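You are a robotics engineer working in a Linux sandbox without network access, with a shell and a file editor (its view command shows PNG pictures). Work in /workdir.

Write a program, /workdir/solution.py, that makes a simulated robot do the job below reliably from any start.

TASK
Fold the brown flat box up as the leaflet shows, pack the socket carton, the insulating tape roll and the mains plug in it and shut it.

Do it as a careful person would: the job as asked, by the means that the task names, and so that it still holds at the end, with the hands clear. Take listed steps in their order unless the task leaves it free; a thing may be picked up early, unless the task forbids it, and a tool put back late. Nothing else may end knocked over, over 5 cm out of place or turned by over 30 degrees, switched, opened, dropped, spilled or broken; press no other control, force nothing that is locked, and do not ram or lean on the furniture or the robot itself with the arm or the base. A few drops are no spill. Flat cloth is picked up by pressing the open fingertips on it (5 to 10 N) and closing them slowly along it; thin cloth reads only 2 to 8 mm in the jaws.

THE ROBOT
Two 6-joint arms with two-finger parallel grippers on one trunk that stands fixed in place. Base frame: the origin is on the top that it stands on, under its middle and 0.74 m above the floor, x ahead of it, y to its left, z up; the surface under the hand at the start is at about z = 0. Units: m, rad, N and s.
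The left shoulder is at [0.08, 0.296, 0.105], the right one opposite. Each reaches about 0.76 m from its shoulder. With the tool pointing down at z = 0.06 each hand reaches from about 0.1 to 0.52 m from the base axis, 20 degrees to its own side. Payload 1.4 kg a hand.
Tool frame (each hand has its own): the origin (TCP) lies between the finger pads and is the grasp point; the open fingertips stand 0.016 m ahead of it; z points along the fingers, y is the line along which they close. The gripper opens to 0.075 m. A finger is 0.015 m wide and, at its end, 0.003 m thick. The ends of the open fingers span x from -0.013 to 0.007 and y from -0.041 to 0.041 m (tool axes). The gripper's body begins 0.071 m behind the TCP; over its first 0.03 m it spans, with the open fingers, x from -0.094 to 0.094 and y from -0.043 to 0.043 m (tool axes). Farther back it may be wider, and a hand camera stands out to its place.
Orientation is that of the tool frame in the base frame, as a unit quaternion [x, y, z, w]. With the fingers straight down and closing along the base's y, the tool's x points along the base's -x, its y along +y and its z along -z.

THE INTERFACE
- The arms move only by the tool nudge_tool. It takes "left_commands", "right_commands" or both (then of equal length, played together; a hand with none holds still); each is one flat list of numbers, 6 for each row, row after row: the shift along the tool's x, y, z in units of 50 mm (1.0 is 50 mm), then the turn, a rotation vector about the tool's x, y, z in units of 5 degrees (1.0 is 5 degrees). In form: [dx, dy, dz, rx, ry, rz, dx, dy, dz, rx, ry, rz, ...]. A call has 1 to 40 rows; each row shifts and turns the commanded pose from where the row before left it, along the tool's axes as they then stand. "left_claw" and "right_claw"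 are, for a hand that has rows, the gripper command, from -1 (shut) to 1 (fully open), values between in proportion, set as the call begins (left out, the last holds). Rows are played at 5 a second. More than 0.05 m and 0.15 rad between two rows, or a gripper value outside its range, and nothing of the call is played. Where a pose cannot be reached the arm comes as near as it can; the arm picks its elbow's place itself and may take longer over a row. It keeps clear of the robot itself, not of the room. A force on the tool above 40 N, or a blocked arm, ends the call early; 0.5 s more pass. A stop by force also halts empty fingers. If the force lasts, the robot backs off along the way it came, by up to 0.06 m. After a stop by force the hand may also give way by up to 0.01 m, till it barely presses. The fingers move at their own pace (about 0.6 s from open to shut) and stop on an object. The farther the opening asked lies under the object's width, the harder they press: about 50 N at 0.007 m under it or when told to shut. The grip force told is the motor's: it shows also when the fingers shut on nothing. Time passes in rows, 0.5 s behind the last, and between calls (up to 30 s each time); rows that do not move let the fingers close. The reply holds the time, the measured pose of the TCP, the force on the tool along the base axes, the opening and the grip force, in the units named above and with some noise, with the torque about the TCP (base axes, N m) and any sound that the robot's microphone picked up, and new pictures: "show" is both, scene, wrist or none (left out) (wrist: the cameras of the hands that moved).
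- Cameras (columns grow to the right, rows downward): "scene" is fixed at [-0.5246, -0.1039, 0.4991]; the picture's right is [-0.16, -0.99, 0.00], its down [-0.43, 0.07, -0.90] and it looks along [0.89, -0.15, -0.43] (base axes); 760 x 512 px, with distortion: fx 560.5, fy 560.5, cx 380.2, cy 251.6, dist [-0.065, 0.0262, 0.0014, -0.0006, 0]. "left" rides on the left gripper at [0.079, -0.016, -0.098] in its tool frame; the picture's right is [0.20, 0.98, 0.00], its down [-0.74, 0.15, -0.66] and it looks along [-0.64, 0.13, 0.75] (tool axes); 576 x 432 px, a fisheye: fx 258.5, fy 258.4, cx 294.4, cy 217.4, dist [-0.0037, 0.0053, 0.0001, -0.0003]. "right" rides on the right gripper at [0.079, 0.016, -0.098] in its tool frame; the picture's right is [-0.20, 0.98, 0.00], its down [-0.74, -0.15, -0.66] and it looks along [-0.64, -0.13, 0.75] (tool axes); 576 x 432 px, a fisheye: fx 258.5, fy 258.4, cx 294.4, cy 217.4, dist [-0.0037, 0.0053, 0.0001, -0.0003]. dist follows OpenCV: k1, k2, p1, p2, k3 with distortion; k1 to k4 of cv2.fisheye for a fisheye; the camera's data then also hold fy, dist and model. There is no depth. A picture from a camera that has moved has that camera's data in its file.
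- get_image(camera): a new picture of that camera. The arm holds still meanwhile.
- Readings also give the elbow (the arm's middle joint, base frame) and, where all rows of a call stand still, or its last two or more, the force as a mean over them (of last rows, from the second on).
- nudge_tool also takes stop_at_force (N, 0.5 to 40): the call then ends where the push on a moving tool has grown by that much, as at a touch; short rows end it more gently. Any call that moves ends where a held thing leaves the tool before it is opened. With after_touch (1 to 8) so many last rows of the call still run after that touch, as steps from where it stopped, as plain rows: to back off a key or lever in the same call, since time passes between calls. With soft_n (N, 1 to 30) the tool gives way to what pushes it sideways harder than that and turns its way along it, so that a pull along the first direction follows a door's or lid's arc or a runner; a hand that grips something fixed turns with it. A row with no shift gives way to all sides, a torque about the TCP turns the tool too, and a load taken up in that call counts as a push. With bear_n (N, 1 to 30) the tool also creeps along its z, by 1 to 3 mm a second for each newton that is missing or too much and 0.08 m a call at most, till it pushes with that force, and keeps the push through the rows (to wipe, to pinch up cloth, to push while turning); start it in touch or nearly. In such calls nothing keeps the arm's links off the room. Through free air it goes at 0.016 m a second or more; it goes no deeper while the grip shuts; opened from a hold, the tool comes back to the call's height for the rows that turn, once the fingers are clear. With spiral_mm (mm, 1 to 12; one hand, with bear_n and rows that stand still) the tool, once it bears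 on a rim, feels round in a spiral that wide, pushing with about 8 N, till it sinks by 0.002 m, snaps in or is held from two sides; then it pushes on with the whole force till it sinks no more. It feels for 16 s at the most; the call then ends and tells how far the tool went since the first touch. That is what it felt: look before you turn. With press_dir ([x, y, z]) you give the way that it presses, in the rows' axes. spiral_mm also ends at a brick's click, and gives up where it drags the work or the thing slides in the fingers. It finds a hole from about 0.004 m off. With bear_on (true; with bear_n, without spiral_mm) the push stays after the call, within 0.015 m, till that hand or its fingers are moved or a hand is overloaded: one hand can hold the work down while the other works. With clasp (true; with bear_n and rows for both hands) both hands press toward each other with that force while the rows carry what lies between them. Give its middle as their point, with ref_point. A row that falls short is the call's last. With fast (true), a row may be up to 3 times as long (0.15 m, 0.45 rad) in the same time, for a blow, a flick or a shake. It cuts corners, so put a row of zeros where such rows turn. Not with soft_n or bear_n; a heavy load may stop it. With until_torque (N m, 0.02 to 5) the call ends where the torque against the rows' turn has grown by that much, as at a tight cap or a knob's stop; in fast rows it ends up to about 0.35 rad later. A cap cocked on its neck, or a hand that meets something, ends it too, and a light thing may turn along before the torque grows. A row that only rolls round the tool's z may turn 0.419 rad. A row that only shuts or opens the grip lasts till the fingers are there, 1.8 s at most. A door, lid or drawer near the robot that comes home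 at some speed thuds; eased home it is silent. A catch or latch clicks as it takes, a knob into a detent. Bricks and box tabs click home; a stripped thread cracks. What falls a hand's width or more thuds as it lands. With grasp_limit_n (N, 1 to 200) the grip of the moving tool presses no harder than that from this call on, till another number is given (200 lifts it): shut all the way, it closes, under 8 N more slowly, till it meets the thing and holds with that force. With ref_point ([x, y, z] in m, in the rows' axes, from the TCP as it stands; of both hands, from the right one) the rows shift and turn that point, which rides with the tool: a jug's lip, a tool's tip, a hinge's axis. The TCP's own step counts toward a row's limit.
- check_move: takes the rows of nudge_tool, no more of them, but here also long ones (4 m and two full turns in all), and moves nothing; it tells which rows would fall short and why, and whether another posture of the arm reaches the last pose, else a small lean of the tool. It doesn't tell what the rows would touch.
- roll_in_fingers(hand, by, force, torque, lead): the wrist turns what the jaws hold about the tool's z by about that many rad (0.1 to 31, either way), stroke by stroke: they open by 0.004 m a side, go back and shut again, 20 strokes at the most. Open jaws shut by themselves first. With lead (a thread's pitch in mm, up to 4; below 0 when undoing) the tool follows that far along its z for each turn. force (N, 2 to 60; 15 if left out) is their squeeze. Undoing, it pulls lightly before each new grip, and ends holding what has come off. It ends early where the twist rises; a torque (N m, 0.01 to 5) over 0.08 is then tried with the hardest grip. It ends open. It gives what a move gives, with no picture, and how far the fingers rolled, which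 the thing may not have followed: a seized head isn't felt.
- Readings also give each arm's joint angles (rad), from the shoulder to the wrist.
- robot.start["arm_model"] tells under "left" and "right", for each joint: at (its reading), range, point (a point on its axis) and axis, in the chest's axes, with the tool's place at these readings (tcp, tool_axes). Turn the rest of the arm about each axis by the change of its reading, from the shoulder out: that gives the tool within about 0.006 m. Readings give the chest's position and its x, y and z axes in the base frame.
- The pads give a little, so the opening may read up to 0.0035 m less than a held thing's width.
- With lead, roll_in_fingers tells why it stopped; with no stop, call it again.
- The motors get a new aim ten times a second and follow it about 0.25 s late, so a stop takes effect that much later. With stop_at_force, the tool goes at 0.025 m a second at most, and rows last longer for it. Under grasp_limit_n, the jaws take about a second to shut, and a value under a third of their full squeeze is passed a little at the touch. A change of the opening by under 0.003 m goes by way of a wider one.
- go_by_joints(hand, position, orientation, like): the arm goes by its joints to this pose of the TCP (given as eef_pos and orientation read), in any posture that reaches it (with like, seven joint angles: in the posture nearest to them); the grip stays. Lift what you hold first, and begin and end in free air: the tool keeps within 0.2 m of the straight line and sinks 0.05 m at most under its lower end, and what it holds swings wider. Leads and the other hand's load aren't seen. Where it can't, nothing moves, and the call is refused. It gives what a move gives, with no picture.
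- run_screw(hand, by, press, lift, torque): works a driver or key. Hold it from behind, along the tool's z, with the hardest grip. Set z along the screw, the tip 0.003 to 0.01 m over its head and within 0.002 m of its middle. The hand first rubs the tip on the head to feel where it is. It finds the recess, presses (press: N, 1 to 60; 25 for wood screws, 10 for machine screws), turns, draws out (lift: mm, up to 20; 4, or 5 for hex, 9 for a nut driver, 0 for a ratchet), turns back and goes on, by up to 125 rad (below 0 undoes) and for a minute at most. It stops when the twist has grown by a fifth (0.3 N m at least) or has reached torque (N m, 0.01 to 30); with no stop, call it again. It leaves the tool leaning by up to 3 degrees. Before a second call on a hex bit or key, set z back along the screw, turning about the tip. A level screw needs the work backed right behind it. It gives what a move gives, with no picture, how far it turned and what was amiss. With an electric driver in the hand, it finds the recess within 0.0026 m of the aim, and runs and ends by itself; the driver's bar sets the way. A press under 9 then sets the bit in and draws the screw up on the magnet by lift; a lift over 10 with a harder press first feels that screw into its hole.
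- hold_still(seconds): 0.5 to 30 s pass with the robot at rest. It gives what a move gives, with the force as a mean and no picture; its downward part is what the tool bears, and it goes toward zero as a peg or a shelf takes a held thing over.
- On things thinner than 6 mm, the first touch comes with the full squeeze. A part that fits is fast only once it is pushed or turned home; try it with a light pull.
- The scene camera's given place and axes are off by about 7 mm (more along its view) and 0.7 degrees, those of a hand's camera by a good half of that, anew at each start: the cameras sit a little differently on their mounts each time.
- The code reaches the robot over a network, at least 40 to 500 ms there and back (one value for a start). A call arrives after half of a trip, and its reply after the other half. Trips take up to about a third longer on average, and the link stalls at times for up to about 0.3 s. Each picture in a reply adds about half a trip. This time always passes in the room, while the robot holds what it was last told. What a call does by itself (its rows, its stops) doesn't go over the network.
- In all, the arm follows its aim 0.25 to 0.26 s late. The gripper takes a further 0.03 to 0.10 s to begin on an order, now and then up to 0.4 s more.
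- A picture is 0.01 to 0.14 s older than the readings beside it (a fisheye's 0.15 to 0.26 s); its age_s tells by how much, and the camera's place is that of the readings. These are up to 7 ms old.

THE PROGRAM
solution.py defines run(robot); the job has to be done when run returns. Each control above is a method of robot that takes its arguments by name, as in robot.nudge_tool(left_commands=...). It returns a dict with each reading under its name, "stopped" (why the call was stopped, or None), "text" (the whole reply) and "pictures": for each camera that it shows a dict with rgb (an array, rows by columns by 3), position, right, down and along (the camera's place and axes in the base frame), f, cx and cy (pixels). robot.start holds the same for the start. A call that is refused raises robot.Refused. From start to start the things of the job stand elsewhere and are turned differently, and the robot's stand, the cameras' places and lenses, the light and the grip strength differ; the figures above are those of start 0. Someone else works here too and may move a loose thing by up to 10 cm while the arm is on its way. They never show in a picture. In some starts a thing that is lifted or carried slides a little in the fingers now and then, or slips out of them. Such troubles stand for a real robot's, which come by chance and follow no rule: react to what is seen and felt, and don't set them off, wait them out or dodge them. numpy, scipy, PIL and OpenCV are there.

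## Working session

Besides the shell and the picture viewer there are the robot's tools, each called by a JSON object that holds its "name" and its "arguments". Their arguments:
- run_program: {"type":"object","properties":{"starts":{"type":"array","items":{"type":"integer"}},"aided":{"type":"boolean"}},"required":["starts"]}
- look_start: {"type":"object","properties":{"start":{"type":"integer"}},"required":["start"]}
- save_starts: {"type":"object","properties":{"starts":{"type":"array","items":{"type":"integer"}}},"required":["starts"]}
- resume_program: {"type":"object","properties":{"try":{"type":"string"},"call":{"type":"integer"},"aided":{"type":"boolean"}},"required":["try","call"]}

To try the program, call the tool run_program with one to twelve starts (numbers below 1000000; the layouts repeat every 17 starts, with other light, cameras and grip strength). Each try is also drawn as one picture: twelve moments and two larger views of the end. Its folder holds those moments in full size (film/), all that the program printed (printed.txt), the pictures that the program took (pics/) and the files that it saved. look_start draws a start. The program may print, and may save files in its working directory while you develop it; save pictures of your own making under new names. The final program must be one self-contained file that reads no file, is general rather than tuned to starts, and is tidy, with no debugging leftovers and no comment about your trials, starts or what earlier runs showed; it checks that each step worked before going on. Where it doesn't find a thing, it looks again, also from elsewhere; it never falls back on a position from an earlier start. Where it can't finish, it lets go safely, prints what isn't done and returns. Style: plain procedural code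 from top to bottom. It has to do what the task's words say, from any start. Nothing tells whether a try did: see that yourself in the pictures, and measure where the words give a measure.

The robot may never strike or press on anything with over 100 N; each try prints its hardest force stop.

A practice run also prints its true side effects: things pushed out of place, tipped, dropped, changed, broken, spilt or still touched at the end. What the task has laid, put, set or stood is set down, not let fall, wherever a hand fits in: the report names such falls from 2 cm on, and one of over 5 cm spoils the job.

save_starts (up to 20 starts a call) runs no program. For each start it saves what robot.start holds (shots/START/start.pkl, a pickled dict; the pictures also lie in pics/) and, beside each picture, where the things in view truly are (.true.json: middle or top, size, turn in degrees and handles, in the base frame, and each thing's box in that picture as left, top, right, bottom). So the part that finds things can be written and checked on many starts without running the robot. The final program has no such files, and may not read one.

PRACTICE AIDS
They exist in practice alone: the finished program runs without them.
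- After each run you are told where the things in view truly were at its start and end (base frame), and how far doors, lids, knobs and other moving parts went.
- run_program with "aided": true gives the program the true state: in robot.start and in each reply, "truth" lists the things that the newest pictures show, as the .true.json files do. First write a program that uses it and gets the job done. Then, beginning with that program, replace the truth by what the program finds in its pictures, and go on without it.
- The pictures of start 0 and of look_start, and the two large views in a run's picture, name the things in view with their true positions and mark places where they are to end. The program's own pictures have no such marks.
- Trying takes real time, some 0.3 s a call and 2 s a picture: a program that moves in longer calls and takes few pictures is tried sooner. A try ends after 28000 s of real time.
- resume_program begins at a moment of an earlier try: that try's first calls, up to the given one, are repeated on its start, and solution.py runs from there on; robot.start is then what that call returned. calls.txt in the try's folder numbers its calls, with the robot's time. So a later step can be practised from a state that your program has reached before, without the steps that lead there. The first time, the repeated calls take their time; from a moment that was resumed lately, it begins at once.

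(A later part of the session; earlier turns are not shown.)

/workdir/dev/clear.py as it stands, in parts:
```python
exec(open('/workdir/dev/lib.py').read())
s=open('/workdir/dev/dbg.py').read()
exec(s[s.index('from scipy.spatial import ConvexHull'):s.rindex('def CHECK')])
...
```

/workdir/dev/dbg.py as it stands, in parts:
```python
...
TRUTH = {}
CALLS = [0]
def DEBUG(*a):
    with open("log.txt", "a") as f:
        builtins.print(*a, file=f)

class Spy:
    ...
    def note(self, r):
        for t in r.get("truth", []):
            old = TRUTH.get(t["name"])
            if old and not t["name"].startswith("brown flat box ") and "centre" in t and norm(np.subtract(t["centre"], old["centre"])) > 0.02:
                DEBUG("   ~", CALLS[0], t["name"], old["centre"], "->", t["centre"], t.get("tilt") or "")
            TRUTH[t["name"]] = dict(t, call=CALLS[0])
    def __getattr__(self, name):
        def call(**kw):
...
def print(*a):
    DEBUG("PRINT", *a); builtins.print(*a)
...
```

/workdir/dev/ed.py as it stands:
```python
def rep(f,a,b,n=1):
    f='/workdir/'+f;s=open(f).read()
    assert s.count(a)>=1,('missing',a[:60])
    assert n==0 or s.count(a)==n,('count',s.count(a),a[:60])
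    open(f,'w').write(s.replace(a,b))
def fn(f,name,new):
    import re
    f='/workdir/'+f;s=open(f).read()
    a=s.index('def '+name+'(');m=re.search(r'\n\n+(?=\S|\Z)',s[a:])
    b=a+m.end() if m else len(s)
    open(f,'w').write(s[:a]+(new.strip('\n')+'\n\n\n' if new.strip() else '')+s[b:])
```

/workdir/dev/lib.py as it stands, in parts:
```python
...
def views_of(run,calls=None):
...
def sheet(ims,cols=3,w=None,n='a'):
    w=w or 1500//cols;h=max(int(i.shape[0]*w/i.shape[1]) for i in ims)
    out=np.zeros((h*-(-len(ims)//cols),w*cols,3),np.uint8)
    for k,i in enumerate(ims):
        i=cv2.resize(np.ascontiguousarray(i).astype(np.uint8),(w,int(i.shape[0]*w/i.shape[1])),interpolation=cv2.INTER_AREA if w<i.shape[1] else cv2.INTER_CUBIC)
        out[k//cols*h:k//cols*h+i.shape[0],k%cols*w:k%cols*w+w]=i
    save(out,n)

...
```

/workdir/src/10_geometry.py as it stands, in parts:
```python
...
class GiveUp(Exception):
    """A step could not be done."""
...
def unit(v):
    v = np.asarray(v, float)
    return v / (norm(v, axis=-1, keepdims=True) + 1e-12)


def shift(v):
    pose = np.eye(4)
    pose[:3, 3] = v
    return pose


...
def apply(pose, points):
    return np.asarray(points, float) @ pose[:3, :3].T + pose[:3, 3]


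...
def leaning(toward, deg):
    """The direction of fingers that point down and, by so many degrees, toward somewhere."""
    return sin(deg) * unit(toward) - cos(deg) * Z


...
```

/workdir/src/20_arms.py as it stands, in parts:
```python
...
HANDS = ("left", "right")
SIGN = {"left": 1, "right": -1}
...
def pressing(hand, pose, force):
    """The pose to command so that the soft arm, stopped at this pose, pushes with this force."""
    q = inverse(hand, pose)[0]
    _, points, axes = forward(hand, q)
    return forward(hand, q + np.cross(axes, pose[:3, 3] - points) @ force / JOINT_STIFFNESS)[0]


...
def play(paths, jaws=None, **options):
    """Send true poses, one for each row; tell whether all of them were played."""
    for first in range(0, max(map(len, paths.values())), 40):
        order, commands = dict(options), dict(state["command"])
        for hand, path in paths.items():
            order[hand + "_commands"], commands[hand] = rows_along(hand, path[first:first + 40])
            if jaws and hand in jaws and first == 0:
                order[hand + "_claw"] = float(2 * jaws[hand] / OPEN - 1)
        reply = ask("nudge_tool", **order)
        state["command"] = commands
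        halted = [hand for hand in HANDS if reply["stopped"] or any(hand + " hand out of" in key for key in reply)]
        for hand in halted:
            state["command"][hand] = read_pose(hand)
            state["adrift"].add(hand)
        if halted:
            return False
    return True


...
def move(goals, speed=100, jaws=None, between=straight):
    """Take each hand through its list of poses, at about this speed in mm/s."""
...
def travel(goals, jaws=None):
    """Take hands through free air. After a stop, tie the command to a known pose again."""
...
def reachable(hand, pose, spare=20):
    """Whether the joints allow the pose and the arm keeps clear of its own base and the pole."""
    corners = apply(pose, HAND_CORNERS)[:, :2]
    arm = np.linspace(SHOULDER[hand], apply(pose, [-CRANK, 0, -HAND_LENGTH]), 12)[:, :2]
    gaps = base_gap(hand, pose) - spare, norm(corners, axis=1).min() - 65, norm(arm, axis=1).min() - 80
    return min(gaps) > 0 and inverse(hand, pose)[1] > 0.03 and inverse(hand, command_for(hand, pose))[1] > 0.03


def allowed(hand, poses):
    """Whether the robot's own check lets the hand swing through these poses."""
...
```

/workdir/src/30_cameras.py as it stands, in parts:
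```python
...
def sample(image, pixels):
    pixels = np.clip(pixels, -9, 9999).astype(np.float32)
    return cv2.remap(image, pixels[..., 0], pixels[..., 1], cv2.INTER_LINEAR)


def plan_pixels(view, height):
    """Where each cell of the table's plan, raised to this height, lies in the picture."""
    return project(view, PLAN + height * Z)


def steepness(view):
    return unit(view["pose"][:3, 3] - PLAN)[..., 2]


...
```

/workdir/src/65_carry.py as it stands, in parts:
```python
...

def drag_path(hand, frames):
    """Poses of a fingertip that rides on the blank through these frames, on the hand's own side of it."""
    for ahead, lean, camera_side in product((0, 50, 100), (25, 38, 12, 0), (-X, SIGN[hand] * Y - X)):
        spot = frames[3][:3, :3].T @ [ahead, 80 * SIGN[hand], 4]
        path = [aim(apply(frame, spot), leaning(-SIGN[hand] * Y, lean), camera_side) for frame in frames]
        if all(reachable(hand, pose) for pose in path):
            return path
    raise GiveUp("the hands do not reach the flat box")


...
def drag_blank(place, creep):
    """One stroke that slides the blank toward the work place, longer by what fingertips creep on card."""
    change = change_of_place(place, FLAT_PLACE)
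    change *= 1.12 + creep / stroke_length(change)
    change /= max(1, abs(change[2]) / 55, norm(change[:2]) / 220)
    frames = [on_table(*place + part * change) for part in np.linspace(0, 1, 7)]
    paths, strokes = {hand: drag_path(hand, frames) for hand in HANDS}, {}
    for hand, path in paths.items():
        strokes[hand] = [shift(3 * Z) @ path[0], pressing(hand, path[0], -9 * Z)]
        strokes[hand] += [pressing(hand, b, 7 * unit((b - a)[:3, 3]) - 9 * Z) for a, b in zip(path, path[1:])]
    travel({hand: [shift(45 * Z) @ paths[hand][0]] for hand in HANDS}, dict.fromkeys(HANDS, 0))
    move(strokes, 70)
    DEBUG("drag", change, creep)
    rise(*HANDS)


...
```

```bash
cd /workdir && cat src/40_blank.py | sed -n 1,185p; cat dev/ed.py
```

```text
# ---------------------------------------------------------------- the flat blank

HALF_OUTLINE = [(0, -156), (34, -156), (34, -159), (68, -159), (68, -156), (87, -156), (89.5, -113.5),
                (89.5, -106.5), (91.5, -106.5), (91.5, -58.5), (94.5, -58.5), (94.5, -115.7), (125, -115.7),
                (135.5, -96), (135.5, -58.5), (137, -58.5), (137, 58.5), (135.3, 58.5), (135.1, 93), (125, 112.2),
                (94.5, 112.2), (94.5, 58.5), (91.5, 58.5), (91.5, 106.6), (87.5, 106.6), (87.5, 113), (100.5, 120),
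                (113, 133), (124.4, 155), (124.4, 200.5), (87.5, 215), (87.5, 220), (83, 220), (71, 258), (0, 258)]
OUTLINE = np.array([(x, y, 3) for x, y in HALF_OUTLINE] + [(-x, y, 3) for x, y in HALF_OUTLINE[-2:0:-1]])


def edge_points(corners, gap):
    """Points along a closed polygon, and the direction of the edge at each."""
    points, directions = [], []
    for a, b in zip(corners, np.roll(corners, -1, axis=0)):
        for distance in np.arange(3, norm(b - a) - 2, gap):
            points.append(a + distance * unit(b - a))
            directions.append(unit(b - a))
    return np.array(points), np.array(directions)


def find_footprint(views, shapes, yaws):
    """The x, y and yaw at which these shapes best cover card colour on the table, and the share that agrees."""
    plans = [sample(view["card"], plan_pixels(view, 3)) * np.maximum(steepness(view) - 0.35, 0)**2 for view in views]
    evidence, radius = np.sign(sum(plans)).astype(np.float32), 58
    best, place = -2, None
    for yaw in yaws:
        footprint = np.zeros((2 * radius + 1,) * 2, np.float32)
        for shape in shapes:
            cv2.fillPoly(footprint, [np.round(apply(turn(Z, yaw), shape)[:, 1::-1] / CELL + radius).astype(np.int32)], 1)
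        _, score, _, (column, row) = cv2.minMaxLoc(cv2.filter2D(evidence, -1, footprint / footprint.sum()))
        if score > best:
            best, place = score, np.r_[PLAN[row, column, :2], wrap(yaw)]
    return place, best


def match_outline(view, points, directions, window):
    """For points on the card's rim, the nearby pixel where card gives way to green."""
    pixels = project(view, points)
    along = unit(project(view, points + directions) - pixels)
    normals = np.c_[-along[:, 1], along[:, 0]]
    offsets = np.arange(-window - 3, window + 3.01, 0.5)
    rgb = sample(view["rgb"], pixels[:, None] + normals[:, None] * offsets[:, None])
    drop = rgb[:, 5:-7, 0] - rgb[:, 7:-5, 0]
    rim = drop * is_card(rgb[:, :-12]) * is_green(rgb[:, 12:])
    i, k = np.arange(len(points)), np.clip(np.argmax(rim, axis=1), 1, drop.shape[1] - 2)
    before, peak, after = drop[i, k - 1], drop[i, k], drop[i, k + 1]
    offset = offsets[k + 6] + np.clip(0.25 * (before - after) / np.minimum(before - 2 * peak + after, -1e-3), -1, 1)
    return rim[i, k] > 8, pixels + normals * offset[:, None], normals


def sight_blank(view, place):
    """The camera's pose in the flat blank's frame, with its covariance; None if the outline is not seen."""
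    points, directions = edge_points(OUTLINE, 4)
    guess = inv(on_table(*place)) @ view["pose"]
    change = np.zeros(6)
    for window in (40, 25, 12, 6, 3, 2.5) if view["fisheye"] else (12, 6, 3, 2):
        seen, pixels, normals = match_outline(dict(view, pose=guess @ from_vector(change)), points, directions, window)
        if seen.sum() < 50:
            return None

        def misfit(v):
            gaps = project(dict(view, pose=guess @ from_vector(v)), points[seen]) - pixels[seen]
            return np.r_[np.sum(gaps * normals[seen], axis=1), v[:3] * window / 60]

        fit = least_squares(misfit, change, loss="cauchy", f_scale=window / 6, x_scale=[3, 3, 3, 1, 1, 1])
        change = fit.x
    if np.median(np.abs(fit.fun)) > 0.6:
        return None
    return guess @ from_vector(change), inv(fit.jac.T @ fit.jac)


def unpack_errors(v):
    """The errors of the arms and cameras, from numbers in units of their usual size."""
    errors = {"scene": {"mount": v[36:42] * [7, 7, 12, 0.7, 0.7, 0.7]}}
    for hand, part in zip(HANDS, v[:36].reshape(2, 3, 6)):
        errors[hand] = {"joints": part[0] * [0.015, 0.015, 0.015, 0.04, 0.04, 0.04],
                        "base": part[1] * [3, 3, 3, 0.5, 0.5, 0.5], "mount": part[2] * [3, 3, 3, 0.3, 0.3, 0.3]}
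    return errors


def calibrate(sightings, places):
    """Fit the errors of the arms and cameras, and the blank's places, to all sightings of the blank."""
    def blanks(v):
        return np.array(places) + v[42:].reshape(-1, 3) * [50, 50, 10]

    def misfit(v):
        errors, frames = unpack_errors(v), [on_table(*place) for place in blanks(v)]
        gaps = [v]
        for view, index, pose, covariance in sightings:
            slack = np.diag([0.3, 0.3, 0.3, 0.01, 0.01, 0.01]) * (1 if view["name"] in HANDS else 0.3)
            gap = to_vector(inv(frames[index] @ pose) @ camera_pose(view, errors))
            gap = np.linalg.solve(np.linalg.cholesky(covariance / 2 + slack), gap)
            gaps.append(gap / np.sqrt(1 + norm(gap) / 8))
        return np.concatenate(gaps)

    v = np.zeros(42 + 3 * len(places))
    for _ in range(2):
        v = least_squares(misfit, v, x_scale=30, max_nfev=10).x
        gaps = norm(misfit(v)[len(v):].reshape(-1, 6), axis=1)
        DEBUG("calib", np.round(gaps, 1), np.round(blanks(v), 1))
        sightings[:] = [sighting for sighting, gap in zip(sightings, gaps) if gap < 6]
    state["errors"] = unpack_errors(v)
    return list(blanks(v))


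def rest_pose(hand, y=260, inward=30):
    ahead = np.array([cos(inward), -SIGN[hand] * sin(inward), 0])
    return aim([300, y * SIGN[hand], 125], leaning(ahead, 10), -ahead)


def rest(*hands):
    withdraw({hand: rest_pose(hand) for hand in hands})


def survey_poses(hand, place):
    """Varied poses from which the hand's camera sees the blank."""
    poses = []
    for x, y, lean, sway, roll, height in (
            (0, 30, 25, 0, 0, 150), (0, -50, 5, 0, -70, 90), (70, -40, 35, 30, 50, 70), (0, 60, 5, 0, 70, 90),
            (-70, -40, 35, -30, -50, 70), (0, 120, 20, 25, -30, 110), (0, -60, 20, -25, 30, 110),
            (-70, 60, 45, 0, 90, 80), (70, 60, 45, 0, -90, 80), (0, -90, 0, 0, 0, 70)):
        target = apply(on_table(*place), [x, y, 0])
        for extra, nearer in ((0, 0), (15, 0), (-15, 0), (0, 100), (0, 200)):
            facing = turn(Z, heading(target - SHOULDER[hand])) @ turn(Y, -lean - extra) @ turn(X, sway) @ turn(Z, roll)
            pose = shift(target) @ facing @ aim([0, 0, 0], -Z, -X)
            sight = pose[:3, :3] @ [-0.35, 0, 0.94]
            pose = pose @ shift(-35 * X)
            pose = shift(sight * (height - pose[2, 3]) / sight[2]) @ pose
            pose[:2, 3] += nearer * unit(SHOULDER[hand] - target)[:2]
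            if reachable(hand, pose) and pose[0, 3] < 370 and -100 < SIGN[hand] * pose[1, 3] < 400:
                poses.append(pose)
                break
    return sorted(poses, key=lambda pose: inverse(hand, pose)[0][5])


def look_for_blank():
    """The flat blank's place as seen from the resting hands, and the pictures."""
    rest(*HANDS)
    views = [take_view(name) for name in CAMERAS]
    place, share = find_footprint(views, [OUTLINE], range(0, 360, 3))
    if share < 0.6:
        views += look_around()
        place, share = find_footprint(views, [OUTLINE], range(0, 360, 3))
    DEBUG("blank", place, round(share, 2), TRUE_PLACE())
    if share < 0.6:
        raise GiveUp("the flat box is not to be seen")
    return place, views


def look_around():
    """Pictures from other places: along the table to both sides, and with each arm out of the way."""
    views = []
    for hand in HANDS:
        for x, y, facing in ((270, 220, 75), (240, 60, -100)):
            ahead = np.array([cos(facing), SIGN[hand] * sin(facing), 0])
            travel({hand: [aim([x, y * SIGN[hand], 115], leaning(X, 5), -ahead)] * 3}, {hand: 0})
            views += [take_view(hand), take_view("scene")]
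        rest(hand)
    return views


def survey():
    """Look at the blank from many poses and calibrate on it; again, if it was moved meanwhile."""
    place, _ = look_for_blank()
    for _ in range(3):
        views = []
        for hand in HANDS:
            for pose in survey_poses(hand, place):
                travel({hand: [pose] * 3})
                views.append(take_view(hand))
            rest(hand)
        before, (place, last_views) = place, look_for_blank()
        if norm(place[:2] - before[:2]) < 12 and abs(wrap(place[2] - before[2])) < 5:
            break
    views += last_views
    for view in views:
        found = sight_blank(view, place)
        if found:
            state["sightings"].append((view, len(state["places"]), *found))
    DEBUG("survey", len(views), "views", "".join(v[0]["name"][0] for v in state["sightings"]))
    state["places"] = calibrate(state["sightings"], state["places"] + [place])
    state["box"].update(zip(PLACE, state["places"][-1]))
    return [dict(view, pose=camera_pose(view, state["errors"])) for view in views]


def rep(f,a,b,n=1):
    f='/workdir/'+f;s=open(f).read()
    assert s.count(a)>=1,('missing',a[:60])
    assert n==0 or s.count(a)==n,('count',s.count(a),a[:60])
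    open(f,'w').write(s.replace(a,b))
def fn(f,name,new):
    import re
    f='/workdir/'+f;s=open(f).read()
    a=s.index('def '+name+'(');m=re.search(r'\n\n+(?=\S|\Z)',s[a:])
    b=a+m.end() if m else len(s)
    open(f,'w').write(s[:a]+(new.strip('\n')+'\n\n\n' if new.strip() else '')+s[b:])
```

```bash
cd /workdir/dev && cat > /tmp/p.py <<'E'
exec(open('/workdir/dev/ed.py').read())
rep('src/20_arms.py','''        halted = [hand for hand in HANDS if reply["stopped"] or any(hand + " hand out of" in key for key in reply)]
''','''        fell_short = any("out of reach" in key for key in reply)
        halted = [hand for hand in HANDS if reply["stopped"] or (fell_short and hand in paths)]
''')
fn('src/65_carry.py','drag_path','''
def drag_stroke(hand, frames):
    """Poses of a fingertip that comes down on the hand's own side of the blank and rides on it through these frames."""
    strokes = []
    for ahead, lean, camera_side in product((0, 50, 100), (25, 38, 12, 0), (-X, SIGN[hand] * Y - X)):
        spot = frames[3][:3, :3].T @ [ahead, 80 * SIGN[hand], 4]
        path = [aim(apply(frame, spot), leaning(-SIGN[hand] * Y, lean), camera_side) for frame in frames]
        if all(reachable(hand, pose) for pose in path):
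            drag = [pressing(hand, b, 7 * unit((b - a)[:3, 3]) - 9 * Z) for a, b in zip(path[:1] + path, path)]
            strokes.append([shift(z * Z) @ path[0] for z in (45, 3)] + drag)
    if not strokes:
        raise GiveUp("the hands do not reach the flat box")
    return next((stroke for stroke in strokes if allowed(hand, stroke)), strokes[0])
''')
rep('src/65_carry.py','''    paths, strokes = {hand: drag_path(hand, frames) for hand in HANDS}, {}
    for hand, path in paths.items():
        strokes[hand] = [shift(3 * Z) @ path[0], pressing(hand, path[0], -9 * Z)]
        strokes[hand] += [pressing(hand, b, 7 * unit((b - a)[:3, 3]) - 9 * Z) for a, b in zip(path, path[1:])]
    travel({hand: [shift(45 * Z) @ paths[hand][0]] for hand in HANDS}, dict.fromkeys(HANDS, 0))
    move(strokes, 70)
''','''    strokes = {hand: drag_stroke(hand, frames) for hand in HANDS}
    if travel({hand: stroke[:1] for hand, stroke in strokes.items()}, dict.fromkeys(HANDS, 0)):
        move({hand: stroke[1:] for hand, stroke in strokes.items()}, 70)
''')
rep('dev/dbg.py','''            TRUTH[t["name"]] = dict(t, call=CALLS[0])
''','''            if old and "leaflet" in t["name"] and norm(np.subtract(t["centre"], old["centre"])) > 0.0012:
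                DEBUG("   L", CALLS[0], "since", old["call"], old["centre"], "->", t["centre"], t.get("yaw"), r.get("left_eef_pos"), r.get("right_eef_pos"), [f.name for f in traceback.extract_stack()[-9:-3]])
            TRUTH[t["name"]] = dict(t, call=CALLS[0])
''')
E
python3 /tmp/p.py && cd .. && ./mk dev/e3.py
```

```text
(no output)
```

{"name": "run_program", "arguments": {"starts": [42,34,0,51], "aided": true}}

```text
start 42: the program ran to its end; ended at 1092 s after 473 calls; force stops 0; side effects: none; picture: runs/093_start42/film.png
truly, at the start (base frame, m): brown flat box middle [0.198, -0.221, 0.002], turned 85.0 degrees; socket carton middle [0.142, -0.53, 0.013], turned -156.0 degrees; brown flat box inside top [0.196, -0.221, 0.003], turned 85.0 degrees; insulating tape roll middle [0.13, 0.139, 0.009], turned 46.0 degrees; mains plug middle [0.203, -0.016, 0.01], turned -123.0 degrees; brown flat box inner wall middle [0.333, -0.233, 0.002], turned to 0.0 degrees (shut 90.0, open 0.0); brown flat box wall top middle [0.308, -0.231, 0.002], turned to -0.0 degrees (shut 90.0, open 0.0); brown flat box left front ear middle [0.274, -0.342, 0.002], turned to -0.0 degrees (shut 90.0, open 0.0); brown flat box front wall middle [0.282, -0.229, 0.002], turned to -0.0 degrees (shut 90.0, open 0.0); brown flat box right front ear middle [0.294, -0.115, 0.002], turned to -0.0 degrees (shut 90.0, open 0.0); brown flat box left side middle [0.188, -0.335, 0.002], turned to 0.0 degrees (shut 90.0, open 0.0); brown flat box right side middle [0.208, -0.108, 0.002], turned to 0.0 degrees (shut 90.0, open 0.0); brown flat box left back ear middle [0.105, -0.327, 0.002], turned to 0.0 degrees (shut 90.0, open 0.0); brown flat box back wall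 middle [0.114, -0.214, 0.002], turned to -0.0 degrees (shut 90.0, open 0.0); brown flat box right back ear middle [0.125, -0.1, 0.002], turned to 0.0 degrees (shut 90.0, open 0.0); brown flat box lid middle [0.035, -0.207, 0.002], turned to -0.0 degrees (shut 90.0, open 0.0)
truly, at the end (base frame, m): brown flat box middle [0.305, -0.11, 0.002], turned 21.0 degrees; brown flat box wall top middle [0.326, -0.165, 0.047], turned to 82.5 degrees (shut 90.0, open 0.0); brown flat box front wall middle [0.327, -0.168, 0.024], turned to 89.4 degrees (shut 90.0, open 0.0); brown flat box inner wall middle [0.324, -0.161, 0.025], turned to 96.5 degrees (shut 90.0, open 0.0); brown flat box lid flap middle [0.323, -0.157, 0.028], turned to 86.6 degrees (shut 90.0, open 0.0); brown flat box lid middle [0.302, -0.103, 0.046], turned to 92.9 degrees (shut 90.0, open 0.0); brown flat box left lid wing middle [0.221, -0.137, 0.03], turned to 87.7 degrees (shut 90.0, open 0.0); brown flat box left side middle [0.219, -0.143, 0.024], turned to 89.9 degrees (shut 90.0, open 0.0); brown flat box right side middle [0.391, -0.078, 0.024], turned to 89.9 degrees (shut 90.0, open 0.0); brown flat box back wall middle [0.283, -0.051, 0.024], turned to 87.2 degrees (shut 90.0, open 0.0)
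truly, parts that move: brown flat box inner wall turns from 90 (shut) to 0 (open) degrees: 0 at the start, 0 to 111 on the way, 96.5 at the end; brown flat box wall top turns from 90 (shut) to 0 (open) degrees: -0 at the start, -0 to 108.4 on the way, 82.5 at the end; brown flat box left front ear turns from 90 (shut) to 0 (open) degrees: -0 at the start, -8.9 to 144.3 on the way, 89.6 at the end; brown flat box front wall turns from 90 (shut) to 0 (open) degrees: -0 at the start, -0.1 to 91.4 on the way, 89.4 at the end; brown flat box right front ear turns from 90 (shut) to 0 (open) degrees: -0 at the start, -7.6 to 142.1 on the way, 89.7 at the end; brown flat box left side turns from 90 (shut) to 0 (open) degrees: 0 at the start, 0 to 138.7 on the way, 89.9 at the end; brown flat box right side turns from 90 (shut) to 0 (open) degrees: 0 at the start, 0 to 138.1 on the way, 89.9 at the end; brown flat box left back ear turns from 90 (shut) to 0 (open) degrees: 0 at the start, -8.9 to 157 on the way, 89.4 at the end
The box is folded, packed and shut.

start 34: the program ran to its end; ended at 1222 s after 487 calls; force stops 0; side effects: none; picture: runs/093_start34/film.png
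truly, at the start (base frame, m): brown flat box middle [0.294, -0.321, 0.002], turned -137.0 degrees; socket carton middle [0.055, -0.102, 0.013], turned 111.0 degrees; brown flat box inside top [0.295, -0.322, 0.003], turned -137.0 degrees; insulating tape roll middle [0.526, -0.588, 0.009], turned 90.0 degrees; mains plug middle [0.586, -0.346, 0.01], turned 153.0 degrees; brown flat box left back ear middle [0.435, -0.304, 0.002], turned to 0.0 degrees (shut 90.0, open 0.0); brown flat box left side middle [0.378, -0.243, 0.002], turned to 0.0 degrees (shut 90.0, open 0.0); brown flat box back wall middle [0.352, -0.382, 0.002], turned to -0.0 degrees (shut 90.0, open 0.0); brown flat box left lid wing middle [0.483, -0.372, 0.002], turned to 0.0 degrees (shut 90.0, open 0.0); brown flat box left front ear middle [0.319, -0.18, 0.002], turned to -0.0 degrees (shut 90.0, open 0.0); brown flat box lid middle [0.405, -0.44, 0.002], turned to -0.0 degrees (shut 90.0, open 0.0); brown flat box front wall middle [0.237, -0.259, 0.002], turned to -0.0 degrees (shut 90.0, open 0.0); brown flat box wall top middle [0.219, -0.24, 0.002], turned to -0.0 degrees (shut 90.0, open 0.0); brown flat box lid flap middle [0.456, -0.495, 0.002], turned to 0.0 degrees (shut 90.0, open 0.0); brown flat box right back ear middle [0.268, -0.46, 0.002], turned to 0.0 degrees (shut 90.0, open 0.0); brown flat box inner wall middle [0.202, -0.221, 0.002], turned to 0.0 degrees (shut 90.0, open 0.0)
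truly, at the end (base frame, m): brown flat box middle [0.31, -0.107, 0.002], turned 23.0 degrees; brown flat box wall top middle [0.333, -0.162, 0.047], turned to 80.8 degrees (shut 90.0, open 0.0); brown flat box front wall middle [0.334, -0.165, 0.024], turned to 89.4 degrees (shut 90.0, open 0.0); brown flat box inner wall middle [0.331, -0.158, 0.025], turned to 98.1 degrees (shut 90.0, open 0.0); brown flat box lid flap middle [0.33, -0.154, 0.028], turned to 86.6 degrees (shut 90.0, open 0.0); brown flat box left lid wing middle [0.228, -0.137, 0.03], turned to 87.7 degrees (shut 90.0, open 0.0); brown flat box left side middle [0.226, -0.143, 0.024], turned to 89.8 degrees (shut 90.0, open 0.0); brown flat box lid middle [0.308, -0.101, 0.046], turned to 93.0 degrees (shut 90.0, open 0.0); brown flat box right side middle [0.395, -0.072, 0.024], turned to 89.8 degrees (shut 90.0, open 0.0); brown flat box back wall middle [0.286, -0.05, 0.024], turned to 87.2 degrees (shut 90.0, open 0.0); leaflet middle [0.639, -0.127, 0.133], turned -57.0 degrees
truly, parts that move: brown flat box left back ear turns from 90 (shut) to 0 (open) degrees: 0 at the start, -9.8 to 155.3 on the way, 89.4 at the end; brown flat box left side turns from 90 (shut) to 0 (open) degrees: 0 at the start, 0 to 139.1 on the way, 89.8 at the end; brown flat box back wall turns from 90 (shut) to 0 (open) degrees: -0 at the start, -0.3 to 90.8 on the way, 87.2 at the end; brown flat box left lid wing turns from 90 (shut) to 0 (open) degrees: 0 at the start, -0.2 to 154.6 on the way, 87.7 at the end; brown flat box left front ear turns from 90 (shut) to 0 (open) degrees: -0 at the start, -9.8 to 139.9 on the way, 89.6 at the end; brown flat box lid turns from 90 (shut) to 0 (open) degrees: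 -0 at the start, -1.5 to 93 on the way, 93 at the end; brown flat box front wall turns from 90 (shut) to 0 (open) degrees: -0 at the start, -0.1 to 91.2 on the way, 89.4 at the end; brown flat box wall top turns from 90 (shut) to 0 (open) degrees: -0 at the start, -0 to 103.9 on the way, 80.8 at the end
The box is folded, packed and shut.

start 0: the program ran to its end; ended at 1012 s after 495 calls; force stops 0; side effects: none; picture: runs/093_start0/film.png
truly, at the start (base frame, m): brown flat box middle [0.294, -0.321, 0.002], turned -137.0 degrees; socket carton middle [0.055, -0.102, 0.013], turned 111.0 degrees; brown flat box inside top [0.295, -0.322, 0.003], turned -137.0 degrees; insulating tape roll middle [0.526, -0.588, 0.009], turned 90.0 degrees; mains plug middle [0.586, -0.346, 0.01], turned 153.0 degrees; brown flat box left back ear middle [0.435, -0.304, 0.002], turned to 0.0 degrees (shut 90.0, open 0.0); brown flat box left side middle [0.378, -0.243, 0.002], turned to 0.0 degrees (shut 90.0, open 0.0); brown flat box back wall middle [0.352, -0.382, 0.002], turned to -0.0 degrees (shut 90.0, open 0.0); brown flat box left lid wing middle [0.483, -0.372, 0.002], turned to 0.0 degrees (shut 90.0, open 0.0); brown flat box left front ear middle [0.319, -0.18, 0.002], turned to -0.0 degrees (shut 90.0, open 0.0); brown flat box lid middle [0.405, -0.44, 0.002], turned to -0.0 degrees (shut 90.0, open 0.0); brown flat box front wall middle [0.237, -0.259, 0.002], turned to -0.0 degrees (shut 90.0, open 0.0); brown flat box wall top middle [0.219, -0.24, 0.002], turned to -0.0 degrees (shut 90.0, open 0.0); brown flat box lid flap middle [0.456, -0.495, 0.002], turned to 0.0 degrees (shut 90.0, open 0.0); brown flat box right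 back ear middle [0.268, -0.46, 0.002], turned to 0.0 degrees (shut 90.0, open 0.0); brown flat box inner wall middle [0.202, -0.221, 0.002], turned to 0.0 degrees (shut 90.0, open 0.0)
truly, at the end (base frame, m): brown flat box middle [0.312, -0.104, 0.002], turned 23.0 degrees; brown flat box wall top middle [0.334, -0.158, 0.047], turned to 81.5 degrees (shut 90.0, open 0.0); brown flat box front wall middle [0.336, -0.161, 0.024], turned to 89.4 degrees (shut 90.0, open 0.0); brown flat box inner wall middle [0.333, -0.154, 0.025], turned to 97.4 degrees (shut 90.0, open 0.0); brown flat box lid flap middle [0.331, -0.15, 0.028], turned to 86.8 degrees (shut 90.0, open 0.0); brown flat box left lid wing middle [0.229, -0.134, 0.03], turned to 87.7 degrees (shut 90.0, open 0.0); brown flat box left side middle [0.227, -0.139, 0.024], turned to 89.9 degrees (shut 90.0, open 0.0); brown flat box lid middle [0.309, -0.097, 0.047], turned to 92.8 degrees (shut 90.0, open 0.0); brown flat box left back ear middle [0.228, -0.076, 0.024], turned to 89.4 degrees (shut 90.0, open 0.0); brown flat box right side middle [0.396, -0.068, 0.024], turned to 89.9 degrees (shut 90.0, open 0.0); brown flat box back wall middle [0.287, -0.046, 0.024], turned to 87.2 degrees (shut 90.0, open 0.0); leaflet middle [0.639, -0.107, 0.133], turned -61.0 degrees
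truly, parts that move: brown flat box left back ear turns from 90 (shut) to 0 (open) degrees: 0 at the start, -7 to 155.5 on the way, 89.4 at the end; brown flat box left side turns from 90 (shut) to 0 (open) degrees: 0 at the start, 0 to 137.8 on the way, 89.9 at the end; brown flat box back wall turns from 90 (shut) to 0 (open) degrees: -0 at the start, -0.3 to 90.8 on the way, 87.2 at the end; brown flat box left lid wing turns from 90 (shut) to 0 (open) degrees: 0 at the start, 0 to 154.9 on the way, 87.7 at the end; brown flat box left front ear turns from 90 (shut) to 0 (open) degrees: -0 at the start, -7 to 142 on the way, 89.6 at the end; brown flat box lid turns from 90 (shut) to 0 (open) degrees: -0 at the start, -1.9 to 92.8 on the way, 92.8 at the end; brown flat box front wall turns from 90 (shut) to 0 (open) degrees: -0 at the start, -0.1 to 90.7 on the way, 89.4 at the end; brown flat box wall top turns from 90 (shut) to 0 (open) degrees: -0 at the start, -0 to 105.8 on the way, 81.5 at the end
The box is folded, packed and shut.

start 51: the program ran to its end; ended at 500 s after 321 calls; force stops 0; side effects: none; picture: runs/093_start51/film.png
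truly, at the start (base frame, m): brown flat box middle [0.294, -0.321, 0.002], turned -137.0 degrees; socket carton middle [0.055, -0.102, 0.013], turned 111.0 degrees; brown flat box inside top [0.295, -0.322, 0.003], turned -137.0 degrees; insulating tape roll middle [0.526, -0.588, 0.009], turned 90.0 degrees; mains plug middle [0.586, -0.346, 0.01], turned 153.0 degrees; brown flat box left back ear middle [0.435, -0.304, 0.002], turned to 0.0 degrees (shut 90.0, open 0.0); brown flat box left side middle [0.378, -0.243, 0.002], turned to 0.0 degrees (shut 90.0, open 0.0); brown flat box back wall middle [0.352, -0.382, 0.002], turned to -0.0 degrees (shut 90.0, open 0.0); brown flat box left lid wing middle [0.483, -0.372, 0.002], turned to 0.0 degrees (shut 90.0, open 0.0); brown flat box left front ear middle [0.319, -0.18, 0.002], turned to -0.0 degrees (shut 90.0, open 0.0); brown flat box lid middle [0.405, -0.44, 0.002], turned to -0.0 degrees (shut 90.0, open 0.0); brown flat box front wall middle [0.237, -0.259, 0.002], turned to -0.0 degrees (shut 90.0, open 0.0); brown flat box wall top middle [0.219, -0.24, 0.002], turned to -0.0 degrees (shut 90.0, open 0.0); brown flat box lid flap middle [0.456, -0.495, 0.002], turned to 0.0 degrees (shut 90.0, open 0.0); brown flat box right back ear middle [0.268, -0.46, 0.002], turned to 0.0 degrees (shut 90.0, open 0.0); brown flat box inner wall middle [0.202, -0.221, 0.002], turned to 0.0 degrees (shut 90.0, open 0.0)
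truly, at the end (base frame, m): brown flat box middle [0.257, -0.016, 0.002], turned 107.0 degrees; socket carton middle [0.242, 0.339, 0.013], turned 141.0 degrees; brown flat box inside top [0.255, -0.017, 0.003], turned 107.0 degrees; insulating tape roll middle [0.526, -0.588, 0.009], turned 90.0 degrees; mains plug middle [0.586, -0.346, 0.01], turned 153.0 degrees; brown flat box left side middle [0.291, -0.125, 0.002], turned to 0.4 degrees (shut 90.0, open 0.0); brown flat box left back ear middle [0.211, -0.15, 0.002], turned to 0.8 degrees (shut 90.0, open 0.0); brown flat box right front ear middle [0.305, 0.118, 0.002], turned to 0.4 degrees (shut 90.0, open 0.0); brown flat box left front ear middle [0.374, -0.099, 0.002], turned to 0.4 degrees (shut 90.0, open 0.0); brown flat box right side middle [0.222, 0.092, 0.002], turned to 0.4 degrees (shut 90.0, open 0.0); brown flat box left lid wing middle [0.129, -0.165, 0.002], turned to 0.1 degrees (shut 90.0, open 0.0); brown flat box right back ear middle [0.142, 0.067, 0.002], turned to 0.5 degrees (shut 90.0, open 0.0); brown flat box back wall middle [0.176, -0.042, 0.002], turned to 0.0 degrees (shut 90.0, open 0.0); brown flat box inner wall middle [0.386, 0.024, 0.002], turned to 0.2 degrees (shut 90.0, open 0.0); brown flat box wall top middle [0.362, 0.017, 0.002], turned to 0.6 degrees (shut 90.0, open 0.0); brown flat box front wall middle [0.337, 0.009, 0.002], turned to 0.0 degrees (shut 90.0, open 0.0)
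truly, parts that move: brown flat box left back ear turns from 90 (shut) to 0 (open) degrees: 0 at the start, 0 to 0.9 on the way, 0.8 at the end; brown flat box left side turns from 90 (shut) to 0 (open) degrees: 0 at the start, 0 to 0.4 on the way, 0.4 at the end; brown flat box back wall turns from 90 (shut) to 0 (open) degrees: -0 at the start, -0 to -0 on the way, 0 at the end; brown flat box left lid wing turns from 90 (shut) to 0 (open) degrees: 0 at the start, 0 to 0.1 on the way, 0.1 at the end; brown flat box left front ear turns from 90 (shut) to 0 (open) degrees: -0 at the start, -0 to 0.4 on the way, 0.4 at the end; brown flat box lid turns from 90 (shut) to 0 (open) degrees: -0 at the start, -0 to -0 on the way, -0 at the end; brown flat box front wall turns from 90 (shut) to 0 (open) degrees: -0 at the start, -0.1 to -0 on the way, 0 at the end; brown flat box wall top turns from 90 (shut) to 0 (open) degrees: -0 at the start, -0 to 0.8 on the way, 0.6 at the end
Trouble: the hands do not reach the flat box
Trouble: the hands do not reach the flat box
Trouble: the hands do not reach the flat box
Trouble: the hands do not reach the flat box
Trouble: the hands do not reach the flat box
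Not done: laying the flat box between the arms; folding the right side; folding the left side; folding the ears; turning the box; creasing the front wall; locking the front wall; raising the back wall; folding the right wing; folding the left wing; folding the flap; packing the three things; shutting the box
```

```bash
cd /workdir && ./sec 093_start51 prepare 200 | grep -vE 'calib|item|^ \[' | head -50; for s in 34 0 51; do echo == $s; grep -E '^   L|^MARK' runs/093_start$s/log.txt | cut -c1-260; done
```

```text
MARK prepare(0,) 0 t 0.0
blank [ 310. -320. -135.] 0.98 [ 294. -321. -137.]
blank [ 310. -320. -138.] 0.98 [ 294. -321. -137.]
survey 18 views llllllrrrrrrrrrslr
gauge [-9.4 -2.6 -0.5]
carry socket carton left [  50.  -102.5    4. ] [ 0.  0. -1.] 56 off [-2.1  0.3  2.7]
   ~ 55 socket carton [0.055, -0.101, 0.013] -> [0.297, 0.186, 0.047] 
  held 55.0 sag 1.846953315468788
   ~ 56 socket carton [0.297, 0.186, 0.047] -> [0.245, 0.339, 0.05] 
   ~ 57 socket carton [0.245, 0.339, 0.05] -> [0.242, 0.339, 0.013] 
57 put l[-412 -518 5.1] F[-1 0 3] o55.0 |   
   ! 64 [('left hand would fall short', 'row 4, 5, 6, 7, 8, 9, 10, 11, 12, 13, 14, 15, 16, 17, 18, 19, 20, 21, 22, 23, 24, 25 (row 4: the arm would meet the other arm; short by 0.087 m and 0.105 rad; 
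   ! 65 [('left hand would fall short', 'row 4, 5, 6, 7, 8, 9, 10, 11, 12, 13, 14, 15, 16, 17, 18, 19, 20, 21 (row 4: the arm would meet the other arm; short by 0.065 m and 0.122 rad; another posture 
   ! 66 [('left hand would fall short', 'row 4, 5, 6, 7, 8, 9, 10, 11, 12, 13, 14, 15, 16, 17, 18, 19, 20, 21, 22, 23, 24, 25, 26, 27, 28, 29 (row 4: the arm would meet the other arm; short by 0.081 m
   ! 67 [('left hand would fall short', 'row 4, 5, 6, 7, 8, 9, 10, 11, 12, 13, 14, 15 (row 4: the arm would meet the other arm; short by 0.032 m and 0.035 rad; another posture of the arm reaches the l
   ! 68 [('left hand would fall short', 'row 4, 5, 6, 7, 8, 9, 10, 11, 12, 13, 14 (row 4: the arm would meet the other arm; short by 0.007 m and 0.017 rad; another posture of the arm reaches the last 
   ! 69 [('left hand would fall short', 'row 4, 5, 6, 7, 8, 9, 10, 11, 12, 13, 14, 15, 16 (row 4: the arm would meet the other arm; short by 0.03 m and 0.035 rad; another posture of the arm reaches th
   ! 71 [('right hand would fall short', "row 36 (row 36: the arm would meet the robot's body; short by 0.007 m and 0.0 rad; no clear posture reaches the last pose from here; it does with the tool tur
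   ~ 74 brown flat box [0.294, -0.321, 0.002] -> [0.289, -0.211, 0.002] 
drag [-14.4 134.3 -55. ] 6
blank [ 285. -210.  177.] 0.96 [ 280.6 -213.6  178.5]
   ~ 83 brown flat box [0.289, -0.211, 0.002] -> [0.279, -0.102, 0.002] 
drag [-22.1 132.8 -55. ] 11.0
blank [ 275. -105.  141.] 0.97 [ 271.5 -104.5  140.5]
   ~ 92 brown flat box [0.279, -0.102, 0.002] -> [0.257, -0.017, 0.002] 
drag [-27.  113.2 -55. ] 16.0
blank [ 615.  -40. -162.] 0.89 [250.3 -18.3 106.5]
PRINT Trouble: the hands do not reach the flat box
MARK prepare(1,) 107 t 158.5
blank [ 620.  -45. -162.] 0.91 [250.3 -18.3 106.5]
blank [ 615.  -35. -162.] 0.88 [250.3 -18.3 106.5]
survey 9 views llllllrrrrrrrrrslrr
gauge [358. -19.  91.]
PRINT Trouble: the hands do not reach the flat box
MARK prepare(2,) 143 t 216.0
blank [ 615.  -40. -162.] 0.9 [ 615.  -35. -162.]
blank [ 615.  -40. -162.] 0.89 [ 615.  -35. -162.]
survey 9 views llllllrrrrrrrrrslrrr
gauge [358. -24.  91.]
PRINT Trouble: the hands do not reach the flat box
MARK prepare(3,) 179 t 274.2
blank [250. -20. 108.] 0.79 [ 615.  -40. -162.]
blank [ 615.  -40. -162.] 0.89 [ 615.  -40. -162.]
blank [ 615.  -40. -162.] 0.9 [ 615.  -40. -162.]
survey 9 views llllllrrrrrrrrrslrrr
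gauge [358. -24.  91.]
PRINT Trouble: the hands do not reach the flat box
MARK prepare(4,) 257 t 395.1
blank [ 625.  -55. -162.] 0.8 [ 615.  -40. -162.]
blank [ 615.  -40. -162.] 0.88 [ 615.  -40. -162.]
== 34
MARK prepare(0,) 0 t 0.0
MARK fold_side(1, 0) 148 t 280.0
MARK fold_side(-1, 0) 170 t 354.5
MARK fold_ears(0,) 192 t 424.2
MARK turn_box(0,) 224 t 543.2
MARK crease_front(0,) 235 t 568.1
MARK lock_front(0,) 273 t 660.9
MARK raise_lid(0,) 306 t 728.2
MARK fold_tab('right wing', 0) 321 t 762.1
MARK fold_tab('left wing', 0) 336 t 824.8
MARK fold_tab('flap', 0) 351 t 889.3
MARK pack(0,) 366 t 950.3
MARK shut(0,) 440 t 1085.0
MARK end 487 t 1221.8
== 0
MARK prepare(0,) 0 t 0.0
MARK fold_side(1, 0) 160 t 226.8
MARK fold_side(-1, 0) 182 t 292.3
MARK fold_ears(0,) 204 t 352.4
MARK turn_box(0,) 236 t 457.0
MARK crease_front(0,) 247 t 476.3
MARK lock_front(0,) 285 t 552.6
MARK raise_lid(0,) 314 t 603.0
MARK fold_tab('right wing', 0) 329 t 630.5
MARK fold_tab('left wing', 0) 344 t 686.1
MARK fold_tab('flap', 0) 359 t 743.8
MARK pack(0,) 374 t 798.5
MARK shut(0,) 448 t 899.0
MARK end 495 t 1011.5
== 51
MARK prepare(0,) 0 t 0.0
MARK prepare(1,) 107 t 158.5
MARK prepare(2,) 143 t 216.0
MARK prepare(3,) 179 t 274.2
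MARK prepare(4,) 257 t 395.1
MARK end 321 t 500.0
```

```bash
cd /workdir && cat > /tmp/a.py <<'E'
exec(open('/workdir/dev/lib.py').read())
vs=views_of('093_start51')
print([(v['call'],v['name'][0]) for v in vs if 85<v['call']<112])
vv=[v for v in vs if 93<v['call']<99]
plans = [sample(view["card"], plan_pixels(view, 3)) * np.maximum(steepness(view) - 0.35, 0)**2 for view in vv]
ev=np.sign(sum(plans))
sheet([v['raw'] for v in vv]+[np.dstack([127+127*v['card']]*3) for v in vv[:2]]+[np.dstack([127+127*ev[::-1,::-1]]*3)])
E
python3 /tmp/a.py
```

```text
[(86, 's'), (87, 'l'), (88, 'r'), (95, 's'), (96, 'l'), (97, 'r'), (109, 's'), (110, 'l'), (111, 'r')]
```

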